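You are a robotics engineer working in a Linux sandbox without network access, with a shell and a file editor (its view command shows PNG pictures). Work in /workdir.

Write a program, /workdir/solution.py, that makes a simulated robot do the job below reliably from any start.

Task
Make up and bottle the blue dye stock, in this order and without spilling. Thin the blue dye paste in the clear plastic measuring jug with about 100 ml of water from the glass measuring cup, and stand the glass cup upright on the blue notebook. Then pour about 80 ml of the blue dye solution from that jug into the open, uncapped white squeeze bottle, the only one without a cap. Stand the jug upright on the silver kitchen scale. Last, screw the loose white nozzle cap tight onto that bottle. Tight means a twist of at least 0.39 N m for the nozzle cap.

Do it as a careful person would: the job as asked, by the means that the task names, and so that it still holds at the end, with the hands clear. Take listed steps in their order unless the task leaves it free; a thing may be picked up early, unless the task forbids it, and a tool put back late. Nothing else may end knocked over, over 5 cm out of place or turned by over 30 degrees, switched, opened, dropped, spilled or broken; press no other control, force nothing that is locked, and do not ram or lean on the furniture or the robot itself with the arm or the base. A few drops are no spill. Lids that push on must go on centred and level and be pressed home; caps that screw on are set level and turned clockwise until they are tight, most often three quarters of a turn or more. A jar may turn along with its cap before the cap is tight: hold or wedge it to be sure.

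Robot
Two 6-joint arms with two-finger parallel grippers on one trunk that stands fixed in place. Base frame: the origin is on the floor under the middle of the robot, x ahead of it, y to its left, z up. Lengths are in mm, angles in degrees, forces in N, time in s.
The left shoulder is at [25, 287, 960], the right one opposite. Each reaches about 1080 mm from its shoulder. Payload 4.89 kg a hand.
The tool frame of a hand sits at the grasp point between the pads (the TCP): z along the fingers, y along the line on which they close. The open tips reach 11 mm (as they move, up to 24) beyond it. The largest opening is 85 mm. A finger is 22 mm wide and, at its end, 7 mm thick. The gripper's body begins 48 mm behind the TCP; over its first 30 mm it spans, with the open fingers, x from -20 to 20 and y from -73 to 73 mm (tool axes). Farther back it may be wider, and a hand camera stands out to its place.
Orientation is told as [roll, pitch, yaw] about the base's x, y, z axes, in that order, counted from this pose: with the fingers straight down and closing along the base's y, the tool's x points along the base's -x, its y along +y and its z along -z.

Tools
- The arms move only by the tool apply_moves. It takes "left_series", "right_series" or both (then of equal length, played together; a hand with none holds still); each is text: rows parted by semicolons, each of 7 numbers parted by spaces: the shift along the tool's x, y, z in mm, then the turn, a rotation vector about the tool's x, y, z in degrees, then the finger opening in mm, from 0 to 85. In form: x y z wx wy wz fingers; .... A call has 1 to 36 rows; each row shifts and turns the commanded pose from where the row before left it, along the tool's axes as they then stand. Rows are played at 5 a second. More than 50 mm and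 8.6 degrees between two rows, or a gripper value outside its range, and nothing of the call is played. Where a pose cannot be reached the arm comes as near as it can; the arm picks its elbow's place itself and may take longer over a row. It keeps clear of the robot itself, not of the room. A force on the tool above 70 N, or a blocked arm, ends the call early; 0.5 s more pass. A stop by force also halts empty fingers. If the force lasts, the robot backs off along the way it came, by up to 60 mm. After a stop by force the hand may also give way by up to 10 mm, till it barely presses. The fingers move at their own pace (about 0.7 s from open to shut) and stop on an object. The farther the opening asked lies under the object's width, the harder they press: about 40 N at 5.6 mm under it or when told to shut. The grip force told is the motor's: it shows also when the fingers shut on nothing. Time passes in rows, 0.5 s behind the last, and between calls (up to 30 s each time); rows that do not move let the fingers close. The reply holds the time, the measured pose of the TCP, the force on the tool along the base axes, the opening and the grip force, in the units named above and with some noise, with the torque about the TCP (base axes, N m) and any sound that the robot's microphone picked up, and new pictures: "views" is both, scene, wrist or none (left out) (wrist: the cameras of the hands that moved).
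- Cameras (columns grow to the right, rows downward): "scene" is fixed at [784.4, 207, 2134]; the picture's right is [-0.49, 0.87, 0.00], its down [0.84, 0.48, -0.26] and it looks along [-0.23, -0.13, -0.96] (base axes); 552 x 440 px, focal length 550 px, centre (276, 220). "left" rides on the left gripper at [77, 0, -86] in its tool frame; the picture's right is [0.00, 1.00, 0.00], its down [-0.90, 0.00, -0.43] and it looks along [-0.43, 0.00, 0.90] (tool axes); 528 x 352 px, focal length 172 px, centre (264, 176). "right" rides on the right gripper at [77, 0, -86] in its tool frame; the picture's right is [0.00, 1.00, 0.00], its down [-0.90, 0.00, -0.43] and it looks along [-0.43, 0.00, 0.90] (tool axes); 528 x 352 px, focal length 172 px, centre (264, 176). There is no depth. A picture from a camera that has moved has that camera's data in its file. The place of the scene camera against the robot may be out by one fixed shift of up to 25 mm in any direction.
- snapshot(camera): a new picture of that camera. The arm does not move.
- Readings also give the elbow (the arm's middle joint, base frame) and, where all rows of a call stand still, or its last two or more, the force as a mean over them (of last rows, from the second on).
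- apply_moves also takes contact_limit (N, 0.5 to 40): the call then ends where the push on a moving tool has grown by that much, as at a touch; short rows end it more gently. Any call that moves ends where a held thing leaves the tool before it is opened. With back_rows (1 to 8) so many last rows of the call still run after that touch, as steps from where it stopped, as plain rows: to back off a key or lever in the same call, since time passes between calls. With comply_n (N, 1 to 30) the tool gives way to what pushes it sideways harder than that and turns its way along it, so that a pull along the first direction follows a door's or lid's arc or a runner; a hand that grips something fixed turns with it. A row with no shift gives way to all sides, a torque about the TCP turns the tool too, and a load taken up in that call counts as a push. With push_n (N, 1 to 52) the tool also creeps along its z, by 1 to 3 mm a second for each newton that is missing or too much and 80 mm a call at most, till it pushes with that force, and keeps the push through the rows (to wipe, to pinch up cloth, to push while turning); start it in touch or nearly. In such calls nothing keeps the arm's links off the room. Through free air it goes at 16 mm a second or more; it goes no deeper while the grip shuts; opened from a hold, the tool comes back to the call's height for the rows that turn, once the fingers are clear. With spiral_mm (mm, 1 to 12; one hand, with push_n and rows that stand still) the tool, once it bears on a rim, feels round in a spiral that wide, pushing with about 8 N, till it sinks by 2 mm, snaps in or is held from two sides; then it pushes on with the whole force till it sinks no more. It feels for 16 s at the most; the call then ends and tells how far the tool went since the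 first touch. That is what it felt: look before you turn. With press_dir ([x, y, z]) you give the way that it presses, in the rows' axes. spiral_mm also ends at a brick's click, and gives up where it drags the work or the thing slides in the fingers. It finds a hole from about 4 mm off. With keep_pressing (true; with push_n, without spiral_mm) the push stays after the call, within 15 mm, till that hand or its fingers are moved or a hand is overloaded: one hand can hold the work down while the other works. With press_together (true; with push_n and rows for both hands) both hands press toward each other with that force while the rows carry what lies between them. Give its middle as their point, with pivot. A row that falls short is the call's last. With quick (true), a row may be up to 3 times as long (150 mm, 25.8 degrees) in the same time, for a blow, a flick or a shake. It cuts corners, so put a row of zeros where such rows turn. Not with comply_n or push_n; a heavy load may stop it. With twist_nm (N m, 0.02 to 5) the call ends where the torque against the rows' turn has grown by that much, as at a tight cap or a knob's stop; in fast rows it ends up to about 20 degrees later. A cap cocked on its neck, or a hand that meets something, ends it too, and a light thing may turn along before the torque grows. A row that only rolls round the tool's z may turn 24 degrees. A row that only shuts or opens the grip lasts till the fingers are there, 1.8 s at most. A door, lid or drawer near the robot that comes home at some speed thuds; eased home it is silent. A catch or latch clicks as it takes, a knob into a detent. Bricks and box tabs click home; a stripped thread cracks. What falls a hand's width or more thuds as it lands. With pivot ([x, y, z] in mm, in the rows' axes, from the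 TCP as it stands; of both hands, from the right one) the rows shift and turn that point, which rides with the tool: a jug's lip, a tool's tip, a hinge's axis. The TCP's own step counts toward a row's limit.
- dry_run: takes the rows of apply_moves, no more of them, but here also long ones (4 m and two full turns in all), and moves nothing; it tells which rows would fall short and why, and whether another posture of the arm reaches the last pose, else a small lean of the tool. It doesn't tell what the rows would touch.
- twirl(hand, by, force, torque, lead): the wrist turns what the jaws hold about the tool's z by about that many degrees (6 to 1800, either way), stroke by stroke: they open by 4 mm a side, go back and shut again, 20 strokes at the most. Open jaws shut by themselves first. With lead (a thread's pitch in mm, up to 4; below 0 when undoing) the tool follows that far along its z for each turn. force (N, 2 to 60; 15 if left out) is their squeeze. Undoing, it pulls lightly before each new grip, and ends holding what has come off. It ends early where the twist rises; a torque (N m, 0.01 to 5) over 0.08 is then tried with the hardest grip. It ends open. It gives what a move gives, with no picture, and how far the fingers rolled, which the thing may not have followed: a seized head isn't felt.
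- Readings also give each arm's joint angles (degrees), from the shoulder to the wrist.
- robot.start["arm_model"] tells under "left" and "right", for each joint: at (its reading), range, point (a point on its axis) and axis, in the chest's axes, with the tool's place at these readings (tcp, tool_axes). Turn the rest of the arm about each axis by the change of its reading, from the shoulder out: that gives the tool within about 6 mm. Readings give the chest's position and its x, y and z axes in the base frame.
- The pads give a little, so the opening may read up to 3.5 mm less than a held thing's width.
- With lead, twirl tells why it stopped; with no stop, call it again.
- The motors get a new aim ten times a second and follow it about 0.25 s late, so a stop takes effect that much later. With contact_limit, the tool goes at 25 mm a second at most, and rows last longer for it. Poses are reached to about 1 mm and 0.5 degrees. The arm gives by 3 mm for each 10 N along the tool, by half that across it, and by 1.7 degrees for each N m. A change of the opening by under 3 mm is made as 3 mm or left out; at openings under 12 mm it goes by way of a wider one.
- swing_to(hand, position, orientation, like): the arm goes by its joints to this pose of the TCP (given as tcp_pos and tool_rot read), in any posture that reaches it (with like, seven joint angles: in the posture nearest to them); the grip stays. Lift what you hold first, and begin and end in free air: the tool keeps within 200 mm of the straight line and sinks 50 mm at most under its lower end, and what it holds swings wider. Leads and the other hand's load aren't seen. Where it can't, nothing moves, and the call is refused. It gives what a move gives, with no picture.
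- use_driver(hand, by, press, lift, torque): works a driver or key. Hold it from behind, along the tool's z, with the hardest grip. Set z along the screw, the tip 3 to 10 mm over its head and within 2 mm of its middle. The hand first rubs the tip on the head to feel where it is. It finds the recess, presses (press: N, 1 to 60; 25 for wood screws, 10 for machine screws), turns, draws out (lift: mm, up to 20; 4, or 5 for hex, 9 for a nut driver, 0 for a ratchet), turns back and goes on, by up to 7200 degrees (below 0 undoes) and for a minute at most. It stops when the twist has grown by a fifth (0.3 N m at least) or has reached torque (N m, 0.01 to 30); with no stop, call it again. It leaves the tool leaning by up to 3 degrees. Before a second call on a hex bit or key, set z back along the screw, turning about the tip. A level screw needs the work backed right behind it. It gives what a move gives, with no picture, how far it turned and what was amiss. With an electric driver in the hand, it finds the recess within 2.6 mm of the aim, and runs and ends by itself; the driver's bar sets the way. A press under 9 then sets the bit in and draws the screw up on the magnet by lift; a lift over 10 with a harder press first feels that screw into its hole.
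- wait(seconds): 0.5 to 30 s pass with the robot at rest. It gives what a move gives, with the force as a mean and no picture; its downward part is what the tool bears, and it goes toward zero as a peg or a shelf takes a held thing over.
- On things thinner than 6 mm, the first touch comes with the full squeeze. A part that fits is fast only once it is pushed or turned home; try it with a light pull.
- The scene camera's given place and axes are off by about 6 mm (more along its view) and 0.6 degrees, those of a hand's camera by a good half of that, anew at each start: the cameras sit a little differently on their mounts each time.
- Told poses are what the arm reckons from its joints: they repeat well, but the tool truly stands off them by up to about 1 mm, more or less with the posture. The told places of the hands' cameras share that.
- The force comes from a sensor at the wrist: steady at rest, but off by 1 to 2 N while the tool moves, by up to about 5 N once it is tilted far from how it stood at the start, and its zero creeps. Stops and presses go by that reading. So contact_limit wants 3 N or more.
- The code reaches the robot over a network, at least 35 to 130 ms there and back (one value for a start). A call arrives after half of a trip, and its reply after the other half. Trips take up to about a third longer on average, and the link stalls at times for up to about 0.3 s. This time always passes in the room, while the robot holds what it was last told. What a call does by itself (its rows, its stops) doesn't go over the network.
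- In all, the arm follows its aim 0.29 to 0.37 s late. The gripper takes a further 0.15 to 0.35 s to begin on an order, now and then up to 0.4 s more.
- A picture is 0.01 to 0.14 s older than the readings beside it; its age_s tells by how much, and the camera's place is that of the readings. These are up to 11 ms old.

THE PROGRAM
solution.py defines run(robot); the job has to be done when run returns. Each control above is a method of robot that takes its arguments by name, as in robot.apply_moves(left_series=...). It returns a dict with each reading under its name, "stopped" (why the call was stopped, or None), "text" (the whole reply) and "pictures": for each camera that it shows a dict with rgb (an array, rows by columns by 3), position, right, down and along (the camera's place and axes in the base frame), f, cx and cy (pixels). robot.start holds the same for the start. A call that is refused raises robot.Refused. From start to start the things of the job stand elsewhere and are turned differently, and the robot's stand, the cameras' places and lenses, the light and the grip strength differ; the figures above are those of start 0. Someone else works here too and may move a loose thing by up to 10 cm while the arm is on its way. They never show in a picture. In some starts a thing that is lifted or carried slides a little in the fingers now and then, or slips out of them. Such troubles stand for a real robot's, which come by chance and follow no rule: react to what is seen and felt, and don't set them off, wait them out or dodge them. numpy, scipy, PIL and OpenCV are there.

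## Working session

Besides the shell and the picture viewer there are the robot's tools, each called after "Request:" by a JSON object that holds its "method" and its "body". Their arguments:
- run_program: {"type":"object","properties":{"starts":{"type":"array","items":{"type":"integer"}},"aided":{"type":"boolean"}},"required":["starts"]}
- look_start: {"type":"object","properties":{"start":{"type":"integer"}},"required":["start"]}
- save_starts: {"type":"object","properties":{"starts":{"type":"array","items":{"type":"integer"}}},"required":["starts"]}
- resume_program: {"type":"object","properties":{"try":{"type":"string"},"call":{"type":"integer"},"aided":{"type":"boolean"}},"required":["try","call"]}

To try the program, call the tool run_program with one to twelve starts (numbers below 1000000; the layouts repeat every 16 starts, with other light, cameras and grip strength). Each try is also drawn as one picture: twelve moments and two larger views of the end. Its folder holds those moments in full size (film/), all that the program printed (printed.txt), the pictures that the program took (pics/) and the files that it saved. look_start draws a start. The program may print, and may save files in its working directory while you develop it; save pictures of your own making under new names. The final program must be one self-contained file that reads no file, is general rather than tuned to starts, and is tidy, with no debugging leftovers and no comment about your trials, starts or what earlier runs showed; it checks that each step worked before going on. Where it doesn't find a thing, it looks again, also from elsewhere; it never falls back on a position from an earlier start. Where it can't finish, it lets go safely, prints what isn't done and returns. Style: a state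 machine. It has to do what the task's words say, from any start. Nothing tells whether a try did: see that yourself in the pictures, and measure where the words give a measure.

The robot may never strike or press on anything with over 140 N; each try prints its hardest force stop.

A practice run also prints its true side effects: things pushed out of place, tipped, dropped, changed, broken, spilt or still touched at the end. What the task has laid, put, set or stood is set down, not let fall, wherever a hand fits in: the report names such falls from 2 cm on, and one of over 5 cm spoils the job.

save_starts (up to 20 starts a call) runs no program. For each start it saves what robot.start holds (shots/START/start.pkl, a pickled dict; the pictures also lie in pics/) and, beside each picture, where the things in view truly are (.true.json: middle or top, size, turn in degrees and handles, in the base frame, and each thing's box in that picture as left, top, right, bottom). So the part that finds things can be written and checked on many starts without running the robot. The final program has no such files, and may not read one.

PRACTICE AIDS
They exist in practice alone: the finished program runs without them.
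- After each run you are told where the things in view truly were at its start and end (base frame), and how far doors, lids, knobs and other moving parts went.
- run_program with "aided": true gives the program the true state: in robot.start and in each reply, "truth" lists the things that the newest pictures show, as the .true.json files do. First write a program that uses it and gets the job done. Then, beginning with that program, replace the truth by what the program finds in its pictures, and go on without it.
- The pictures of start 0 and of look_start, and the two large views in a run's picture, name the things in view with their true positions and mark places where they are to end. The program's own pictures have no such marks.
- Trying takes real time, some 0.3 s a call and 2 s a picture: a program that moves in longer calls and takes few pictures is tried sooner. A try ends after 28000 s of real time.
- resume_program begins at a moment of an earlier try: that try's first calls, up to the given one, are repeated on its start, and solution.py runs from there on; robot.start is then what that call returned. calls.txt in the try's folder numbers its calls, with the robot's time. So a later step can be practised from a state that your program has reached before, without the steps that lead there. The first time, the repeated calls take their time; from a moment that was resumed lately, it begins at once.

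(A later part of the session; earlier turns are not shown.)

```bash
cd /workdir; sed -n 420,710p src/c_task.py
```

```text
    def tilt_back(self, arm, pour):
        """Turn a pouring vessel about its lip until nothing runs, and lift it off the mouth."""
        lip = shift(pour.vessel.lip, 0, pour.vessel.lip_height)
        about, angle = arm.held_pose @ lip, tilt_of(arm.held_pose) - pour.tilts[0]
        if angle > 0:
            arm.follow(np.array([raised(about @ turn("y", -angle * t), 22 * t) @ inv(lip) @ arm.load.grasp
                                 for t in np.linspace(0, 1, 8)[1:]]), (10, 3.5))
            arm.move(raised(arm.pose, 15), CARRY)

    def take_post(self, watcher, pour, angle, stages):
        """Bring the free hand's camera to where it sees the target from the side of the pour, out of
        the way of the arm that pours."""
        height, dips, distances = pour.sight
        target, worker = place(self.things[pour.target], (0, 0, height)), watcher.other
        swept = worker.spheres(stages)
        offs = list(itertools.product((90, -90, 70, -70, 110, -110, 50, -50, 130, -130, 25, -25), range(len(dips))))
        poses, costs = viewpoints(target, [(angle + 180 + off, dips[k]) for off, k in offs], distances,
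                                  leans=(10, 20), rolls=range(0, 360, 45))
        costs += np.repeat([abs(abs(off) - 90) / 2 + 10 * k for off, k in offs], len(poses) // len(offs))
        lines = target + np.linspace(0.3, 1, 12)[:, None] * (poses[:, :3, :3] @ CAMERA + poses[:, :3, 3] - target)[:, None]
        costs[gap_to_posts(lines, 25.0, self.cell.obstacles((pour.target, "cap"))) < 0] += 60
        costs[gap_to_spheres(lines, 10.0, swept) < 0] += 100
        costs += watcher.strain(poses, avoid=np.vstack([swept, worker.spheres()])) + watcher.effort(poses)
        watcher.travel(pose for pose in cheapest(poses, costs, f"watch the {pour.target}")[:20]
                       if worker.plan(stages[0], avoid=watcher.spheres(pose[None])) is not None)

    def hold_bottle(self, arm):
        """Grip the bottle from the side, below its shoulder."""
        if arm.spread:
            return
        grips, costs = [], []
        for yaw, dip, height in itertools.product(range(-180, 180, 10), (35, 25, 45), (85, 70, 100)):
            grips.append(grasp_along(place(self.things["bottle"], (0, 0, height)), yaw, dip))
            costs.append(abs(dip - 35) / 2 + abs(height - 85) / 3)
        grips, back = np.array(grips), shift(0, 0, -80)
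        turning = arm.other.spheres(spots_on(self.cell.top_of("bottle"), UPRIGHT_CAP)[::2])
        room = dict(ignore=("bottle", "cap"), floor=COUNTER + 20, avoid=turning)
        costs += np.maximum(arm.strain(grips, **room), arm.strain(grips @ back, **room)) + arm.effort(grips)
        grip = arm.travel([grip @ back for grip in cheapest(grips, costs, "hold the bottle")[:20]],
                          floor=COUNTER + 20) @ inv(back)
        self.cell.confirm("bottle", arm, 6)
        grip[:2, 3] = self.things["bottle"][:2, 3]
        arm.settle(grip @ back)
        arm.spread = 85
        if arm.move(grip, GENTLE, touch=4):
            raise Trouble("the fingers met something on the way to the bottle")
        arm.grip(2 * BOTTLE_RADIUS - 9)
        if abs(arm.opening - 2 * BOTTLE_RADIUS) > 5:
            raise Trouble("the fingers did not close on the bottle")

    def twist_cap(self, by):
        """Give the cap on the held bottle one stroke; returns why it ended early, if it did."""
        arm, around = self.turner, shift(*self.cell.top_of("bottle")) @ raised(UPRIGHT_CAP.grasp, -CAP_SUNK)
        arm.grip(UPRIGHT_CAP.opening)
        if not arm.spread:
            poses = np.array([raised(around, CAP_HEIGHT) @ turn("z", angle) for angle in range(0, 360, 30)])
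            arm.travel(cheapest(poses, arm.strain(poses) + arm.effort(poses), "reach the cap"))
            arm.spread = arm.order
        arm.settle(around @ turn("z", step_between(around, arm.pose)[5]))
        arm.roll_to(by / 2)
        reply = self.cell.call("twirl", hand=arm.hand, by=by, force=15, torque=CAP_TORQUE,
                               lead=math.copysign(CAP_PITCH, by))
        self.turned += reply.get("fingers rolled", 0)
        return reply["stopped"] or ""

    def free_hands(self):
        """Take the hands that hold nothing out of the way, the higher one first."""
        idle = sorted((arm for arm in self.arms if not arm.load), key=lambda arm: -arm.pose[2, 3])
        for arm in idle:
            if arm.spread:
                arm.let_go()
        for arm in idle:
            arm.park()

    def empty_hands(self):
        """Put what is held back where it came from."""
        for arm in self.arms:
            if arm.load:
                self.put_back(arm)
                self.free_hands()

    def missing(self):
        """The things that the steps ahead need and that are not found."""
        needed = {name for step in self.steps for name in (step.thing, step.rest)}
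        return [name for name in TOPS if name in needed and name not in self.things and not self.cell.holder(name)]

    # -- states

    def choose(self):
        if not self.steps:
            return self.finish
        if self.turner:
            return self.tighten_cap
        if self.missing():
            return self.survey
        return self.steps[0].state if self.cell.holder(self.steps[0].thing) else self.fetch

    def survey(self):
        """Look over the counter with empty hands, each time from other places."""
        self.empty_hands()
        self.cell.survey(next(self.overviews))
        if self.missing():
            raise Trouble(f"not found: {', '.join(self.missing())}")
        return self.choose

    def fetch(self):
        """Pick up the thing that the next step needs, in the way that suits what is to come."""
        step = self.steps[0]
        near, far = self.arms if self.things[step.thing][1, 3] > 0 else self.arms[::-1]
        far.park()
        self.cell.inspect(step.thing, near)
        options = [(arm, load) for arm in (near, far) for _, load in LOADS[step.thing]]
        costs = [extra + cost + self.load_cost(arm, load, step)
                 for arm, extra in ((near, 0), (far, 30)) for cost, load in LOADS[step.thing]]
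        arm, load = cheapest(options, costs, f"take the {step.thing}")[0]
        arm.other.park()
        self.take(arm, load)
        return self.choose

    def pour(self):
        """Tilt the vessel over its target step by step, while the other hand's camera reads the level."""
        cell, pour = self.cell, self.steps[0].pour
        arm = cell.holder(pour.source)
        watcher, tilt = arm.other, pour.tilts[0]
        target = cell.inspect(pour.target, watcher)

        def at(tilt):
            return pour.pose(target, angle, tilt) @ arm.load.grasp

        angles, costs = self.pour_costs(arm, arm.load, pour)
        costs += arm.effort(np.array([pour.pose(target, angle, tilt) @ arm.load.grasp for angle in angles])) / 2
        for angle in cheapest(angles, costs, f"pour into the {pour.target}")[:8]:
            stages = pour.stages(target, angle) @ arm.load.grasp
            if arm.plan(stages[0], avoid=NOTHING) is not None:
                break
        else:
            raise Trouble(f"no clear way to the {pour.target}")
        self.take_post(watcher, pour, angle, stages)
        cell.confirm(pour.target, watcher, 8)
        arm.travel(stages[:1])
        cell.confirm(pour.target, watcher, 5)
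        watched, self.things[pour.target] = self.things[pour.target], target
        pour.begin(pour.content(cell.picture(watcher), watched))
        cell.regauge(arm)
        arm.move(at(tilt), GENTLE)
        for _ in range(30):
            cell.regauge(arm)
            before = min(tilt, tilt_of(arm.held_pose) + 0.5)
            tilt = pour.next_tilt(before)
            arm.follow(np.array([at(t) for t in np.linspace(before, tilt, 4)[1:]]), (4, min(1, 3 / pour.yield_at(tilt))))
            for _ in range(3):
                cell.call("wait", seconds=1.5)
                if pour.account(pour.content(cell.picture(watcher), watched), tilt):
                    break
            if pour.poured > pour.volume - 2.5 or tilt == pour.tilts[-1]:
                break
        self.tilt_back(arm, pour)
        if pour.poured < 0.88 * pour.volume:    # to go on, take a new hold of the vessel
            self.free_hands()
            self.put_back(arm)
            raise Trouble(f"only {pour.poured:.0f} ml have run into the {pour.target}")
        if pour.poured > 1.15 * pour.volume:
            print(f"{pour.poured:.0f} ml went into the {pour.target} instead of {pour.volume:.0f} ml")
        self.dye.stock = PASTE_ML + self.water.poured
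        self.steps.pop(0)
        watcher.park()
        return self.choose

    def stand(self):
        """Stand the held vessel in the middle of its resting place."""
        cell, step = self.cell, self.steps[0]
        arm = cell.holder(step.thing)
        if not np.isfinite(self.spot_costs(arm, arm.load, self.cell.top_of(step.rest), step.rest)[1]).any():
            self.put_back(arm)
            return self.choose
        cell.regauge(arm)
        cell.scout(step.rest, arm)
        self.carry(arm, cell.top_of(step.rest), step.rest)
        self.set_down(arm, cell.top_of(step.rest))
        if apart(cell.inspect(step.thing, arm), self.things[step.rest]) > 45:
            raise Trouble(f"the {step.thing} does not stand in the middle of the {step.rest}")
        self.steps.pop(0)
        return self.choose

    def seat_cap(self):
        """With the bottle held by the other hand, lower the cap level on its neck."""
        cell = self.cell
        arm = cell.holder("cap")
        arm.park()
        cell.inspect("bottle", arm.other)
        self.hold_bottle(arm.other)
        cell.inspect("bottle", arm)
        self.carry(arm, cell.top_of("bottle") - 20 * UP, "bottle")
        mouth = shift(*cell.top_of("bottle")) @ turn("z", yaw_of(arm.held_pose))
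        for height in (20, 6):
            cell.regauge(arm)
            arm.move(raised(mouth, height) @ arm.load.grasp, GENTLE)
        cell.regauge(arm)
        arm.settle(raised(mouth, 6) @ arm.load.grasp, 0.3)
        seated = arm.move(raised(mouth, -12) @ arm.load.grasp, (1, 1), touch=4)
        cell.regauge(arm)
        if seated and arm.held_pose[2, 3] > mouth[2, 3] - 3:      # it bears on the rim: feel for the neck
            height = arm.pose[2, 3]
            arm.play(np.zeros((3, 6)), push_n=8, spiral_mm=6, press_dir=list(-arm.pose[2, :3]))
            seated = arm.pose[2, 3] < height - 3 or arm.held_pose[2, 3] < mouth[2, 3] - 3
        if not seated:
            arm.move(raised(arm.pose, 40), GENTLE)
            raise Trouble("the cap does not go over the neck")
        self.things["cap"], arm.load = arm.held_pose, None
        self.turner, self.turned = arm, 0.0
        return self.tighten_cap

    def tighten_cap(self):
        """Turn the cap clockwise until the twist rises early in a stroke.  A cocked cap binds too soon."""
        if not self.can_turn(self.turner, self.things["bottle"]):
            return self.bring_in_reach
        self.hold_bottle(self.turner.other)
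        for _ in range(9):
            before = self.turned
            if "rose to the torque" in self.twist_cap(140) and self.turned < before + 30:
                if self.turned < 270:
                    break
                self.steps.pop(0)
                return self.choose
        return self.take_cap_off

    def bring_in_reach(self):
        """Leave the turning to the nearer arm; the other one draws the bottle toward it as far as needed."""
        self.free_hands()
        self.turner = self.arms[int(self.things["bottle"][1, 3] < 0)]
        holder, toward = self.turner.other, heading(150 if self.turner.hand == "left" else -150)
        self.hold_bottle(holder)
        draws = [shift(*distance * toward) for distance in range(0, 150, 5)]
        draw = next((d for d in draws if self.can_turn(self.turner, raised(d @ self.things["bottle"], CAP_HEIGHT))), draws[0])
        grip = holder.pose
        holder.follow(np.array([raised(grip, 4), draw @ raised(grip, 4), draw @ grip]), GENTLE)
        self.things.update({name: draw @ self.things[name] for name in ("bottle", "cap")})
        if not self.can_turn(self.turner, self.things["bottle"]):
            raise Trouble("the bottle is out of reach")
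        return self.tighten_cap

    def take_cap_off(self):
        """Undo a cap that does not run on the thread and lift it off, to set it on anew."""
        arm = self.turner
        free = any("come off" in self.twist_cap(-140) for _ in range(5))
        arm.grip(0)
        held = abs(arm.opening - UPRIGHT_CAP.width) < 2.5
        if held and not free:
            raise Trouble("the cap is stuck before it is tight")
        self.turner = None
        del self.things["cap"]
        if not held:
            raise Trouble("the cap is not on the bottle")
        arm.load = UPRIGHT_CAP
        arm.move(raised(arm.pose, 40), GENTLE)
        raise Trouble("the cap did not run on the thread")

    def finish(self):
        self.free_hands()
        print("done")

    def recover(self):
        """Get into a safe state from which the step can be tried again."""
        pour = self.steps[0].pour if self.steps else None
        if pour and self.cell.holder(pour.source):
            self.tilt_back(self.cell.holder(pour.source), pour)
        self.free_hands()
        if self.failures[len(self.steps)] % 3 == 0:
            self.empty_hands()
        return self.choose

    def give_up(self):
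        """Put down what is held, withdraw, and tell what is not done."""
        try:
            self.recover()
            self.empty_hands()
        except Trouble as trouble:
            print(f"withdrawing: {trouble}")
        print("not done:", "; ".join(step.words for step in self.steps) or "clearing the hands")


def run(robot):
    Job(robot).run()
```

```bash
cd /workdir; cat src/b_vision.py
```

```text
# ---------------------------------------------------------------- pictures

CAMERA = vec(77, 0, -86)    # in the tool frame
NOMINAL_MOUNT = shift(*CAMERA) @ turn("y", -25.47) @ turn("z", 90)


class Picture:
    """A picture with its camera, whose axes are right, down and along the view.  Its layers hold the
    logarithms of brightness and of colour ratios, and NaN where something is in the way."""

    def __init__(self, shot, pose=np.eye(4)):
        self.pose, self.focal, self.centre = pose, float(shot["f"]), vec(shot["cx"], shot["cy"]) - 0.5
        red, green, blue = np.moveaxis(cv2.GaussianBlur(np.float32(shot["rgb"]), (0, 0), 0.6) + 16, 2, 0)
        self.layers = {"bright": np.log((red + green + blue) / 3), "blue": np.log(2 * blue / (red + green)),
                       "white": np.log((red + blue) / (2 * green)), "red": np.log(2 * red / (green + blue))}
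        self.grey = np.sqrt((red + green + blue) / 3)

    @property
    def eye(self):
        return self.pose[:3, 3]

    def project(self, points):
        local = (points - self.eye) @ self.pose[:3, :3]
        return self.centre + self.focal * local[..., :2] / np.maximum(local[..., 2:], 1.0)

    def sample(self, layer, columns, rows):
        return cv2.remap(self.layers[layer], np.float32(columns), np.float32(rows), cv2.INTER_LINEAR, borderValue=math.nan)

    def values(self, layer, points):
        """What a layer shows at rows of points."""
        return self.sample(layer, *np.moveaxis(self.project(points), 2, 0))

    def hide(self, spheres):
        """Blank out what spheres may cover."""
        mask, depths = np.zeros(self.grey.shape, np.uint8), (spheres[:, :3] - self.eye) @ self.pose[:3, 2]
        for pixel, radius, depth in zip(self.project(spheres[:, :3]), spheres[:, 3], depths):
            if depth > 1.5 * radius:
                cv2.circle(mask, [int(v) for v in pixel], round(1.2 * self.focal * radius / depth), 1, -1)
        for layer in self.layers.values():
            layer[mask > 0] = np.nan


# A curve on a thing, and what a layer shows across it.  The taps weigh three samples: to the right of
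# the curve, on it and to its left, width (mm) apart; a ring that runs anticlockwise has its inside to the left.
# Of the two weights, one is for a view from straight above and one for a view aslant.
# A curve that faces is turned about the thing's axis so that x points to the camera.
Curve = namedtuple("Curve", "points taps layer width weights faces", defaults=("bright", 0, (1, 1), False))
MORE, LESS, RIDGE, GROOVE = (-1, 0, 1), (1, 0, -1), (-0.5, 1, -0.5), (0.5, -1, 0.5)
EDGE, LINE = (-1.5, 0, 1.5), (-0.75, 1.5, -0.75)    # these count with either sign
CLEAR = {"bright": 0.04, "blue": 0.04, "white": 0.01, "red": 0.02}       # what counts as a clear contrast


def match(picture, curves, poses, blur=0.0):
    """For each pose, how well the curves show in the picture (up to 1), and which share of them is in view.
    Contrast along a curve counts against it."""
    x, y, z = ((picture.eye - poses[:, None, :3, 3]) @ poses[:, :3, :3])[:, 0].T
    facing = poses @ nudges(np.degrees(np.arctan2(y, x))[:, None] * vec(0, 0, 0, 0, 0, 1))
    aslant = np.interp(np.degrees(np.arctan2(np.hypot(x, y), z)), (4, 12), (0, 1))
    weights = np.array([curve.weights for curve in curves]) @ [1 - aslant, aslant]
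    frames = [np.float32(inv(picture.pose) @ frame)[:, :3].transpose(1, 0, 2) for frame in (poses, facing)]
    total, seen = np.zeros((2, len(poses)))
    for curve, weight in zip(curves, weights / weights.sum(0)):
        if not weight.any():
            continue
        local = frames[curve.faces] @ np.float32(np.c_[curve.points, np.ones(len(curve.points))].T)
        scale = picture.focal / np.maximum(local[2], 1)
        pixels = local[:2] * scale + np.float32(picture.centre)[:, None, None]
        tangents = np.gradient(pixels, axis=2)
        tangents *= np.maximum(1.2, max(curve.width, blur) * scale) / (np.sqrt((tangents ** 2).sum(0)) + 1e-6)
        across, along = (sum(tap * picture.sample(curve.layer, *(pixels + side * way))
                             for side, tap in zip((-1, 0, 1), curve.taps) if tap)
                         for way in (np.array([tangents[1], -tangents[0]]), tangents))
        contrast = across / (np.abs(across) + 2 * np.abs(along) + CLEAR[curve.layer])
        contrast = 1.3 * np.abs(contrast) - 0.3 if curve.taps in (EDGE, LINE) else contrast
        visible = np.isfinite(contrast)
        total += weight * np.where(visible, contrast, 0).mean(1)
        seen += weight * visible.mean(1)
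    return total, seen


def nudges(steps):
    poses = np.tile(np.eye(4), (len(steps), 1, 1))
    poses[:, :3, :3], poses[:, :3, 3] = Rotation.from_rotvec(steps[:, 3:], degrees=True).as_matrix(), steps[:, :3]
    return poses


def climb(score, pose, spread, stiffness=0.0):
    """The pose with the highest score near a pose, and that score.  It is shifted and turned in its own
    axes by about the spread (six numbers); the stiffness draws it back toward where it began."""
    random, free = np.random.default_rng(0), np.flatnonzero(spread)
    mean, cover = np.zeros(len(free)), np.eye(len(free))
    for _ in range(4 + 3 * len(free)):
        draws = mean + random.standard_normal((60 * len(free), len(free))) @ np.linalg.cholesky(cover).T
        steps = np.zeros((len(draws), 6))
        steps[:, free] = draws
        poses = pose @ nudges(steps * spread)
        scores = score(poses) - stiffness * (draws ** 2).sum(1)
        best = draws[np.argsort(-scores)[:6 * len(free)]]
        mean, cover = best.mean(0), 0.15 * cover + (best - best.mean(0)).T @ (best - best.mean(0)) / len(best)
    return poses[scores.argmax()], scores.max()


def stroke(a, b, count=8):
    return np.linspace(a, b, count)


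def finger_curves():
    """Outlines of the open gripper against a bright ground, in the tool frame."""
    lines = [stroke((8.64, 48.5, 11.67), (8.64, 43.6, 11.67), 6), stroke((5.6, 42.63, 11.67), (-7.5, 42.63, 11.67)),
             stroke((-10.54, 42.63, 8.7), (-10.54, 42.63, -23), 16), stroke((11.05, 14.5, -47.88), (11.05, 8.8, -47.88)),
             stroke((11.05, 6.8, -48.15), (11.05, 1.5, -49.57), 6)]
    return [Curve(points * (1, side, 1), taps, weights=(len(points),) * 2)
            for points in lines for side, taps in ((1, LESS), (-1, MORE))]


def true_mount(pictures):
    """Where the camera sits on the hand, from the outline of the open fingers in its pictures."""
    mean = copy.copy(pictures[0])
    mean.pose, mean.layers = np.eye(4), {"bright": np.mean([picture.grey for picture in pictures], 0) / 30}
    curves, mount = finger_curves(), NOMINAL_MOUNT
    for spread in (vec(5, 5, 5, 0, 0, 0), vec(1.5, 1.5, 1.5, 0.3, 0.3, 0.3)):
        mount = climb(lambda mounts: match(mean, curves, inv(mounts))[0], mount, spread, 0.001)[0]
    return mount


# ---------------------------------------------------------------- finding things

def circle(radius, z, count=24, x=0.0, y=0.0):
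    return ring(radius, z, np.linspace(0, 360, count, endpoint=False)) + (x, y, 0)


def spouted(radius, z, reach, droop, spread, angles=np.arange(-180, 180, 9)):
    """A rim that is drawn out to a spout, over about an angle to either side."""
    share = np.exp(-(angles / spread) ** 2)
    return ring(radius + (reach - radius) * share, z - droop * share, angles)


def sides(x, y, z, inset=0.0):
    """The four sides of a level rectangle between two x and two y, without the ends at the corners."""
    corners = np.array([(x[0], y[0], z), (x[1], y[0], z), (x[1], y[1], z), (x[0], y[1], z)], float)
    ends = zip(corners, np.roll(corners, -1, 0))
    return [stroke(a + inset * (b - a), b + inset * (a - b), 6) for a, b in ends]


def flanks(radius, low, high, top_radius=None):
    """The two sides of an upright cylinder or cone, as a camera on its x axis sees them."""
    side = stroke(ring(radius, low, [83])[0], ring(top_radius or radius, high, [83])[0], 10)
    return [side, side[::-1] * (1, -1, 1)]


# The look of a thing: its curves, the step (mm) and the number of yaws with which it is sought (none for
# a round thing), and the least score at which it counts as seen.
Look = namedtuple("Look", "curves step yaws least")
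NEAR_SIDE, FAR_SIDE = range(-60, 61, 12), range(120, 241, 12)
CUP_RIM, JUG_RIM, SPOUT = (39.6, 83, 48.6, 0, 20), (55.1, 112, 63.8, 3.2, 15.3), np.arange(-24, 25, 4)
SCALE_EDGES = sides((-126, 91), (-84, 84), SCALE_HEIGHT, 0.12)      # about the middle of its pan
LOOKS = {
    "cup": Look([
        Curve(spouted(*CUP_RIM, SPOUT), LESS, "bright", 1.5, (1.5, 0.3)),
        Curve(spouted(*CUP_RIM), LESS, "bright", 3, (3, 1.5)),                      # the glass looks dark edge-on
        Curve(spouted(*CUP_RIM), EDGE, "bright", 1.5, (1, 2)),
        Curve(ring(39.5, 81, NEAR_SIDE), GROOVE, "bright", 3, (0, 1), True),
        Curve(circle(31, 52), MORE, "bright", 6, (1.5, 0)),                         # its bottom is clear
        Curve(ring(35, 45, NEAR_SIDE), LESS, "bright", 6, (0, 0.7), True),
        *(Curve(side, LESS, "bright", 6, (0, 0.3), True) for side in flanks(33, 5, 78, 40)),
        Curve(circle(5, 72, 8, -58.5), LESS, "bright", 6, (0, 1.5)),                  # the bend of the handle
        Curve(circle(5, 79, 8, -59.5), LESS, "bright", 3, (0.4, 0))], 3, 1, 0.35),
    "jug": Look([
        Curve(spouted(*JUG_RIM), RIDGE, "bright", 5, (2.5, 2.5)),
        Curve(spouted(*JUG_RIM), RIDGE, "bright", 2.5, (1.5, 1.5)),
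        Curve(spouted(*JUG_RIM, SPOUT), RIDGE, "bright", 3.5, (1, 1)),
        Curve(circle(40, 16), MORE, "white", 7, (1.5, 1.5)),                        # the dye
        *(Curve(side, MORE, "white", 4, (0.5, 0.2)) for side in sides((-84, -60), (-11, 11), 105)[::2])], 3, 1, 0.4),
    "bottle": Look([
        Curve(circle(25.5, 140), MORE, "white", 3, (1.5, 0)),                       # the shoulder
        Curve(circle(25.5, 140), EDGE, "bright", 1.5, (1, 0)),
        Curve(circle(14.7, 161), EDGE, "bright", 1.5, (1, 0.5)),                  # the open mouth
        Curve(circle(12, 161), LESS, "red", 6, (1.5, 0)),
        Curve(ring(25.5, 140, NEAR_SIDE), MORE, "bright", 1.5, (0, 1), True),
        Curve(ring(23, 2, NEAR_SIDE), LESS, "bright", 3, (0, 1), True),             # the bottom
        Curve(ring(23, 2, FAR_SIDE), RIDGE, "bright", 6, (0, 0.5), True),
        *(Curve(side, EDGE, "bright", 1.5, (0, 1), True) for side in flanks(25.2, 5, 135)),
        *(Curve(side, MORE, "white", 5, (0, 1), True) for side in flanks(25.2, 5, 135))], 3, 0, 0.3),
    "cap": Look([
        Curve(circle(18.5, 11), MORE, "white", 4, (1.5, 1.5)),
        Curve(circle(18.5, 12), MORE, "bright", 1.5, (1.5, 1.5)),
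        Curve(circle(5, 14, 8), LESS, "bright", 2, (1.3, 0)),                       # the nozzle
        Curve(circle(4, 19, 8), LESS, "bright", 5, (0, 1.3))], 3, 0, 0.3),
    "notebook": Look([
        Curve(side, MORE, "blue", 4) for side in sides((-75, 75), (-104, 104), NOTEBOOK_HEIGHT, 0.08)], 14, 24, 0.5),
    "scale": Look([
        *(Curve(side, MORE, "white", 5) for side in SCALE_EDGES),
        *(Curve(side, EDGE, "bright", 4, (0.7, 0.7)) for side in SCALE_EDGES),
        *(Curve(side, LESS, "white", 8, (0.5, 0.5)) for side in sides((-116, -91), (-30, 30), SCALE_HEIGHT, 0.12)),
        Curve(circle(7, SCALE_HEIGHT, 8, -104, -55), GROOVE, "bright", 4, (0.7, 0.7))], 12, 24, 0.3),    # display, button
}
CLOSE_UP = np.arange(-180, 180, 6)
IN_HAND = {
    "cup": [Curve(spouted(38.6, 82.5, 48.5, 0, 20, CLOSE_UP), LINE, "bright", 2, (3, 3)),
            Curve(spouted(40.1, 82.5, 49, 0, 20, CLOSE_UP), EDGE, "bright", 1, (1.5, 1.5)),
            Curve(ring(39, 83.5, NEAR_SIDE), GROOVE, "bright", 2.8, (1.5, 1.5), True),
            Curve(circle(4, 72, 8, -57.6), LESS, "bright", 4)],
    "jug": [Curve(spouted(*JUG_RIM, CLOSE_UP), RIDGE, "bright", 3, (2, 2)),
            Curve(spouted(*JUG_RIM, SPOUT), RIDGE, "bright", 3, (0.5, 0.5))],
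    "cap": [Curve(circle(17.1, 12), MORE, "bright", 2, (1.5, 1.5)),
            Curve(ring(18.1, 12, range(-125, 126, 10)), MORE, "bright", 0.8, (3, 3), True),
            Curve(ring(18.2, 12, FAR_SIDE), MORE, "bright", 0.8, (0.7, 0.7), True),
            Curve(ring(19.1, 0, NEAR_SIDE), EDGE, "bright", 0.8, (1, 1), True),
            Curve(ring(2.6, 33.6, NEAR_SIDE[::2]), MORE, "bright", 0.8, (0.7, 0.7), True),      # the nozzle
            Curve(ring(4.8, 15.6, NEAR_SIDE[::2]), LESS, "bright", 0.8, (0.5, 0.5), True),
            *(Curve(side, LESS, "bright", 0.8, (0.4, 0.4), True) for side in flanks(4.3, 16, 30, 2.7))],
}


def likeness(pictures, curves, poses, blur=0.0):
    """For each pose, how much some pictures look as they would with a thing there."""
    total, seen = np.zeros((2, len(poses)))
    for picture in pictures:
        near = np.flatnonzero((np.abs(picture.project(poses[:, :3, 3]) / picture.centre - 1) < 1.4).all(1))
        for part in (near[i:i + 1000] for i in range(0, len(near), 1000)):
            score, share = match(picture, curves, poses[part], blur)
            total[part] += score
            seen[part] += share
    return 1.3 * total / (seen + 0.3)


def sightings(pictures, look, spots, count, belief=None):
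    """The likeliest poses of a thing that stands near one of some spots, as pairs of score and pose.
    A pose scores less the farther it is from a belief."""
    def score(poses, blur=0.0):
        doubt = 0 if belief is None else (norm(poses[:, :2, 3] - belief[:2, 3], axis=1) / 1000
                                          + 0.03 * bool(look.yaws) * (1 - poses[:, :2, 0] @ belief[:2, 0]))
        return likeness(pictures, look.curves, poses, blur) - doubt

    def placed(spots, yaws):
        turns = np.arange(yaws)[:, None] * vec(0, 0, 360 / yaws)
        return nudges(np.c_[np.repeat(spots, yaws, 0), np.tile(turns, (len(spots), 1))])

    poses, found = placed(spots, look.yaws or 1), []
    scores = score(poses, 0.6 * look.step)
    for _ in range(count):
        pose = poses[scores.argmax()]
        scores[norm(poses[:, :2, 3] - pose[:2, 3], axis=1) < 4 * look.step] = -1
        if look.yaws == 1:
            turned = pose @ placed(grid(0, (4.5, 4.5), 1.5), 45)
            pose = turned[score(turned).argmax()]
        found.append(climb(score, pose, vec(0.5 * look.step, 0.5 * look.step, 0, 0, 0, 6 * bool(look.yaws)))[::-1])
    return sorted(found, key=lambda sighting: -sighting[0])


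def grid(centre, reach, step):
    """Points around a centre, as far as a reach along x and along y."""
    return np.array(list(itertools.product(*(np.arange(-r, r + 1, step) for r in reach), [0]))) + centre


def capped_bottles(pictures):
    """The poses of the bottles that bear a red tip."""
    found = []
    for picture in pictures:
        redness = picture.layers["red"] - np.nanmedian(picture.layers["red"])
        for pixel in cv2.connectedComponentsWithStats(np.uint8(redness > 0.6))[3][1:]:
            ray = picture.pose[:3, :3] @ np.r_[(pixel - picture.centre) / picture.focal, 1]
            tip = picture.eye + ray * (COUNTER + CAPPED_HEIGHT - 10 - picture.eye[2]) / ray[2]
            if all(norm(tip[:2] - pose[:2, 3]) > 25 for pose in found):
                score, pose = sightings(pictures, LOOKS["bottle"], grid((*tip[:2], COUNTER), (9, 9), 3), 1)[0]
                found += [pose] if score > 0.27 else []
    return found


def slipped(picture, name, tool, grasp):
    """The grasp with which a thing lies between the fingers, and its score.  From the grasp given the
    thing may have slid and turned along the pads, and given way a little otherwise; that grasp is
    kept unless another one fits clearly better."""
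    def score(poses):
        return likeness([picture], IN_HAND[name], poses @ inv(grasp))

    steps = np.array([(x, 0, z, 0, a, 0) for x, z, a in itertools.product(range(-12, 13, 2), range(-16, 17, 2), range(-15, 16, 3))])
    starts = tool @ nudges(steps)
    scores = score(starts) - 0.0003 * (steps ** 2).sum(1)
    fits = [climb(score, start, vec(2, 0.7, 2, 0.7, 2, 0.7), 0.004) for start in (tool, starts[scores.argmax()])]
    pose, best = fits[int(fits[1][1] > fits[0][1] + 0.05)]
    before = score(tool[None])[0]
    return (grasp @ inv(pose) @ tool, best) if best > max(before + 0.08, 0.3) else (grasp, before)


# ---------------------------------------------------------------- levels

BOTTLE_BORE, BOTTLE_FLOOR = 24.5, 1.2


def facing(picture, pose):
    """The heading from a thing toward the camera, in the thing's frame."""
    x, y, _ = place(inv(pose), picture.eye)
    return math.degrees(math.atan2(y, x))


def jug_content(picture, pose):
    """The volume in the standing jug, from the height of the far edge of the blue surface; 0 if none shows."""
    heights, angles = np.arange(-8, 50, 0.25), facing(picture, pose) + np.arange(130, 231, 3)
    points = place(pose, [ring(JUG.bore + JUG.taper * h, h, angles) for h in heights])
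    drop = -ndimage.gaussian_filter1d(picture.values("blue", points), 7, axis=0, order=1)
    edge = np.sqrt(np.fmax(drop, 0)).mean(1)
    return filled(JUG, heights[edge.argmax()]) if edge.max() > 0.045 else 0.0


def bottle_content(picture, pose):
    """The volume in the bottle; 0 if no blue shows.  Through its near wall show three zones: the side of
    the liquid, its paler top, and the empty part; the level is the one that tells them apart best."""
    heights, angles = np.arange(0, BOTTLE_SHOULDER - 10, 0.5), facing(picture, pose) + np.arange(-50, 51, 4)
    points = np.array([ring(BOTTLE_BORE, h, angles) for h in heights])
    blue = picture.values("blue", place(pose, points))
    blue -= np.median(blue[-80:], axis=0)
    sight = points - place(inv(pose), picture.eye)
    chord = -2 * (sight[..., :2] * points[..., :2]).sum(2) / (sight[..., :2] ** 2).sum(2)
    usable = np.isfinite(blue) & (points[..., 2] > 3)
    enters, leaves = points[usable][:, 2], (points[..., 2] + chord * sight[..., 2])[usable]    # at the near and far wall
    best = (0.0, 0.0, 0.0)
    for level in heights[12:160]:
        zone = (enters >= level) * 1 + (leaves > level)
        sums, counts = np.bincount(zone, blue[usable], 3), np.bincount(zone, None, 3).clip(1)
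        best = max(best, ((sums ** 2 / counts).sum(), level, sums[0] / counts[0]))
    return math.pi * BOTTLE_BORE ** 2 * (best[1] - BOTTLE_FLOOR) / 1000 if best[2] > 0.08 else 0.0
```

```bash
cd /workdir; cat build.sh; cat dev/logger.py dev/lg.py dev/exp4.py dev/fk.sh dev/sc.py; ls; ls tries | tail -40
```

```text
#!/bin/sh
# usage: build.sh [overlay...]
cd /workdir; f="src/a_core.py src/b_vision.py src/c_task.py"
for o in "$@"; do f="$f dev/$o.py"; done
cat $f > solution.py; python3 -m py_compile solution.py && wc -l solution.py; rm -rf __pycache__


# ---- dev overlay: logging
import pickle, sys, time, traceback
_LOG = open('log.txt', 'w')
def log(*a):
    print(*[np.round(x, 1) if isinstance(x, (np.ndarray, float)) else x for x in a], file=_LOG, flush=True)
class _Truth:
    NAMES = {'glass measuring cup': 'cup', 'plastic measuring jug': 'jug', 'notebook': 'notebook', 'kitchen scale pan': 'scale'}
    def __init__(s): s.seen = {}; s.fresh = set()
    def update(s, things, clock):
        s.fresh = set()
        for t in things:
            n = s.NAMES.get(t['name'])
            if t['name'] in ('squeeze bottle', 'nozzle cap'):
                n = 'bottle' if t['name'] == 'squeeze bottle' else 'cap'
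                if 'jug' not in s.seen: continue
                if not hasattr(s, 'off'): s.off = np.array(s.seen['jug']['centre'][:2]) - (565, -61)
                if min(norm(t['centre'][:2] - s.off - p) for p in ((902, -31), (917, 86), (907, 269), (964, 171), (978, 62))) < 12 or t['centre'][0] - s.off[0] > 930: continue
            if n and n not in s.fresh:
                s.seen[n] = t; s.fresh.add(n)
    def pose(s, n):
        t = s.seen[n]
        if n == 'scale': return standing(*t['top'][:2], t['yaw'] + 90)
        d = {'cup': 12.2, 'jug': 17.5}.get(n, 0) * heading(t['yaw'])
        return standing(t['centre'][0] + d[0], t['centre'][1] + d[1], t['yaw'], t['foot_top_z'][0])
TRUTH = _Truth()
_call, _picture, _init, _plan = Cell.call, Cell.picture, Cell.__init__, Arm.plan
_N = Counter()
def _state():
    f = sys._getframe(); names = []
    while f.f_code.co_name != 'run': names.append(f.f_code.co_name); f = f.f_back
    return [n for n in names if not n.startswith('_') and n not in ('picture', 'call')][::-1]
def _init2(self, robot):
    _init(self, robot); TRUTH.update(robot.start.get('truth', []), 0)
_LAST = {}
def _watch(self):
    held = {a.load.name: a for a in self.arms.values() if a.load}
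    for n in TRUTH.fresh:
        t = TRUTH.seen[n]
        if n in held:
            a = held[n]; h = a.held_pose
            c = place(h, {'cup': (-12.2, 0, 43), 'jug': (-17.5, 0, 56), 'cap': (0, 0, 17), 'bottle': (0, 0, 81)}[n])
            v = np.r_[(t['centre'] - c) @ h[:3, :3], t['tilt'] - tilt_of(h)]; k = n + ' held'
            if norm(v - _LAST.get(k, 0)) > 2.5:
                log('  HELD call', _N['call'], n, 'err', v, 'tilt', tilt_of(h), 'z', h[2, 3], 'w', a.opening, 'F', a.reading('wrist_force'), list(a.reading('wrist_torque'))); _LAST[k] = v
            _LAST.pop(n, None)
        else:
            v = np.r_[t.get('centre', t.get('top')), t.get('tilt', 0)]; _LAST.pop(n + ' held', None)
            if n in _LAST and norm(v - _LAST[n]) > 2.5: log('  MOVED call', _N['call'], '/'.join(_state()), n, _LAST[n], '->', v, t['yaw'])
            if n not in _LAST or norm(v - _LAST[n]) > 2.5: _LAST[n] = v
def _call2(self, method, **kw):
    r = _call(self, method, **kw); _N['call'] += 1
    if 'truth' in r and r.get('pictures'): TRUTH.update(r['truth'], 0); _watch(self)
    st = _state()
    st = st or ['?']
    if st[0] != _N['state']: _N['state'] = st[0]; log('==', st[0], 'call', _N['call'], 't', self.readings['clock'], 'cpu', time.process_time())
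    sound = [l for l in r['text'].split('\n') if 'sound' in l.lower()]
    if r['stopped'] or sound or 'out of reach' in r['text']: log('  call', _N['call'], '/'.join(st), (r['stopped'] or '')[:110], sound, [l for l in r['text'].split('\n') if 'out of reach' in l], *[self.arms[h].pose[:3, 3] for h in HANDS])
    if method == 'twirl': log('  twirl', r.get('fingers rolled'), r.get('strokes'), *[self.arms[h].pose[:3, 3] for h in HANDS])
    if 'grip' in st and max(self.readings[h + '_finger_force'] for h in HANDS) > 5: log('  grip', *[(self.readings[h + '_grip_width'], self.readings[h + '_finger_force']) for h in HANDS])
    return r
def _picture2(self, arm):
    p = _picture(self, arm); _N['pic'] += 1; cam = arm.hand
    shot = dict(self.readings['pictures'][cam]); name = f"{_N['pic']:03d}_{cam}_{'-'.join(_state())}"
    rec = dict(shot=shot, pose=p.pose, cam=cam, truth={k: dict(v) for k, v in TRUTH.seen.items()}, fresh=set(TRUTH.fresh), all=self.readings.get('truth'),
               things=dict(self.things), tools={h: a.pose for h, a in self.arms.items()}, openings={h: a.opening for h, a in self.arms.items()},
               loads={h: a.load and (a.load.name, a.load.grasp) for h, a in self.arms.items()}, clock=self.readings['clock'], call=_N['call'])
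    pickle.dump(rec, open(name + '.pkl', 'wb'))
    return p
def _plan2(self, goal, *a, **kw):
    t = time.process_time(); r = _plan(self, goal, *a, **kw); t = time.process_time() - t
    if r is None or t > 2: log('  plan', self.hand, goal[:3, 3], 'none' if r is None else len(r), 'cpu', t)
    return r
Cell.call, Cell.picture, Cell.__init__, Arm.plan = _call2, _picture2, _init2, _plan2
_run = run
def run(robot):
    try: _run(robot)
    except Exception: log(traceback.format_exc()); print('CRASH')
    log('end cpu', time.process_time(), 'calls', _N['call'], 'pics', _N['pic'])

_account, _take, _print, _stand = Pour.account, Job.take, print, Job.set_down
def _account2(self, seen, tilt):
    r = _account(self, seen, tilt); log('  pour', self.target, 'tilt', float(tilt), 'seen', float(seen - self.outset[0] + self.outset[1]), 'poured', float(self.poured), 'stock', float(self.left)); return r
_begin = Pour.begin
def _begin2(self, seen):
    _begin(self, seen); log('  base', float(seen))
Pour.begin = _begin2
def _take2(self, arm, load):
    log('  take', arm.hand, load.name, [i for i, (c, l) in enumerate(LOADS[load.name]) if l is load]); _take(self, arm, load)
def _stand2(self, arm, centre):
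    _stand(self, arm, centre)
    if 'jug' in self.things and apart(self.things['jug'], self.things['scale']) < 60:
        self.cell.call('wait', seconds=1); r = self.cell.call('snapshot', camera='scene'); pickle.dump(dict(shot=r['pictures']['scene'], scale=self.things['scale']), open('scale.pkl', 'wb'))
def print(*a, **k):
    _print(*a, **k)
    if 'file' not in k: log('PRINT', *a)
Pour.account, Job.take, Job.set_down = _account2, _take2, _stand2

_search, _sightings, _slipped, _choose = Cell.search, sightings, slipped, Job.choose
_S = []
def sightings(*a, **k):
    _S[:] = _sightings(*a, **k); return list(_S)
def _search2(self, name, pictures, spots, belief=None):
    r = _search(self, name, pictures, spots, belief); err = ''
    if r is not None and name in TRUTH.seen:
        T = TRUTH.pose(name); err = np.r_[(r - T)[:2, 3], wrap(yaw_of(r) - yaw_of(T)) * bool(LOOKS[name].yaws)]
    log('  see', _N['pic'], '/'.join(_state()[:-1]), name, 'NONE' if r is None else '', ' '.join('%.2f' % s for s, p in _S), 'err', err, '' if name in TRUTH.fresh else 'stale')
    return r
def slipped(picture, name, tool, grasp):
    g, s = _slipped(picture, name, tool, grasp)
    if g is not grasp or s < 0.4 or name == 'cap': log('  gauge', _N['pic'], name, '%.2f' % s, step_between(grasp, g))
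    return g, s
def _dump(job, tag):
    c = job.cell
    S = dict(steps=len(job.steps), pours=[(p.base, p.stock, p.poured) for p in (job.water, job.dye)], turner=job.turner and job.turner.hand, v=2, truth=TRUTH.seen,
             cell={k: getattr(c, k) for k in ('things', 'origins', 'capped', 'mounts')}, arms={h: (a.order, a.spread, a.load and tuple(a.load)) for h, a in c.arms.items()})
    pickle.dump(S, open(f"state_{_N['call']:03d}_{tag}.pk", 'wb'))
def _restore(job, path):
    S = pickle.load(open(path, 'rb')); c = job.cell; job.steps = job.steps[len(job.steps) - max(1, S['steps'] - ('v' not in S)):]; TRUTH.seen.update(S['truth']); TRUTH.__dict__.pop('off', 0)
    TRUTH.off = np.array(S['cell']['origins'].get('jug', S['cell']['things'].get('jug'))[:2, 3]) - (550, -70)
    for p, v in zip((job.water, job.dye), S['pours']): p.base, p.stock, p.poured = v
    for k, v in S['cell'].items(): setattr(c, k, v)
    for h, (o, s, l) in S['arms'].items(): a = c.arms[h]; a.order, a.spread, a.load = o, s, l and Load(*l); c.finger_views[h] = [None] * 8
    job.things = c.things; job.turner = S['turner'] and c.arms[S['turner']]; _N['call'] = int(path.split('state_')[1][:3]); c.call('wait', seconds=0.5)
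def choose(self):
    r = _choose(self); _dump(self, r.__name__); return r
Cell.search, Job.choose = _search2, choose
import sys,re,glob,os
LEAST=dict(cup=.35,jug=.4,bottle=.3,cap=.3,notebook=.5,scale=.4)
for r in sys.argv[1:]:
  for d in sorted(glob.glob('/workdir/runs/'+r)):
    print('#####',d.split('/')[-1]); row=[]
    for l in open(d+'/log.txt'):
        l=l.rstrip()
        m=re.match(r'  pour (\w+) tilt (\S+) seen (\S+) poured (\S+)',l)
        if m: row.append(f"{m[2]}:{m[3].split('.')[0]}"+('' if m[3]==m[4] else f"({m[4].split('.')[0]})")); continue
        if row: print('    ',' '.join(row)); row=[]
        m=re.match(r'  see (\d+) (\S+) (\w+) (NONE)? ?([-\d. ]+) err ?(.*)',l)
        if m and not os.environ.get('V'):
            sc=[float(x) for x in m[5].split()]; er=[float(x) for x in re.findall(r'-?[\d.]+',m[6])]
            far='survey' in m[2] or m[3] in('notebook','scale')
            if not m[4] and sc[0]>LEAST[m[3]]+0.08 and ('stale' in l or not er or (max(map(abs,er[:2]))<(6 if far else 4 if 'confirm' in m[2] else 2.2) and (m[3]=='notebook' or abs(er[2])<5))): continue
        if l.startswith(('==','  grip','  take')) or 'set_down/move' in l: continue
        if l.startswith('  twirl'): print(' ',l.split('[')[0].strip(),end=''); continue
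        l=re.sub(r' F \[.*','',l); l=re.sub(r'stopped in row \d+ |the force on the tool changed by as much as was asked|; the commanded pose now \w*|/move/follow/play| +(?= )','',l)
        print(l[:170])


_ji, _grip, _E = Job.__init__, Arm.grip, {}
def _ji2(self, robot):
    _ji(self, robot); self.steps = self.steps[:2]
Job.__init__ = _ji2
def grip(self, opening):
    if opening == 0 and self.spread == 85 and not self.load:
        _grip(self, 81); z0 = self.pose[2, 3]; top = self.pose
        hit = self.move(raised(top, -22), (1, 1), touch=3); z = self.pose[2, 3]
        log('  DEPTH', hit, z0, z, self.opening, self.reading('wrist_force'))
        self.cell.call('snapshot', camera=self.hand); self.cell.picture(self)
        self.move(raised(top, z - z0 + 1.5), (1, 1)); _E['dz'] = self.pose[2, 3] - z0
        _grip(self, 0); log('  GRIPPED', self.pose[2, 3], self.opening, self.reading('wrist_force'), self.reading('finger_force'))
        return
    _grip(self, opening)
Arm.grip = grip
_rg = Cell.regauge
def regauge(self, arm):
    if 'dz' in _E: arm.load = arm.load._replace(grasp=raised(arm.load.grasp, _E.pop('dz')))
    _rg(self, arm)
Cell.regauge = regauge
#!/bin/sh
cd /workdir; export OMP_NUM_THREADS=1 OPENBLAS_NUM_THREADS=1
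timeout 560 python3 dev/fake.py 'range(0,8)' $1 > /tmp/f1.txt 2>&1 &
timeout 560 python3 dev/fake.py 'range(8,16)' $1 > /tmp/f2.txt 2>&1; wait; cat /tmp/f1.txt /tmp/f2.txt | cut -c1-${2:-230}
import sys; sys.path.insert(0,'/workdir/dev')
from d import *
ims=[]
for r in files(sys.argv[1]):
    if not os.path.exists(r+'/scale.pkl'): continue
    d=pickle.load(open(r+'/scale.pkl','rb')); s=d['shot']; T=d['scale']
    P=pose_of(s['position'],np.array([s['right'],s['down'],s['along']]).T); p=Picture(s,P); p.rgb=np.float32(s['rgb'])
    im=flat(p,place(T,(-104,0,18)),-T[:3,1],T[:3,0],(-70,70),(-45,45),0.5)
    ims.append(label(im,r.split('/')[-1]))
tile(ims,min(5,len(ims)))
build.sh
dev
pics
runs
shots
solution.py
src
src_v2
start0ls: cannot access 'tries': No such file or directory
```

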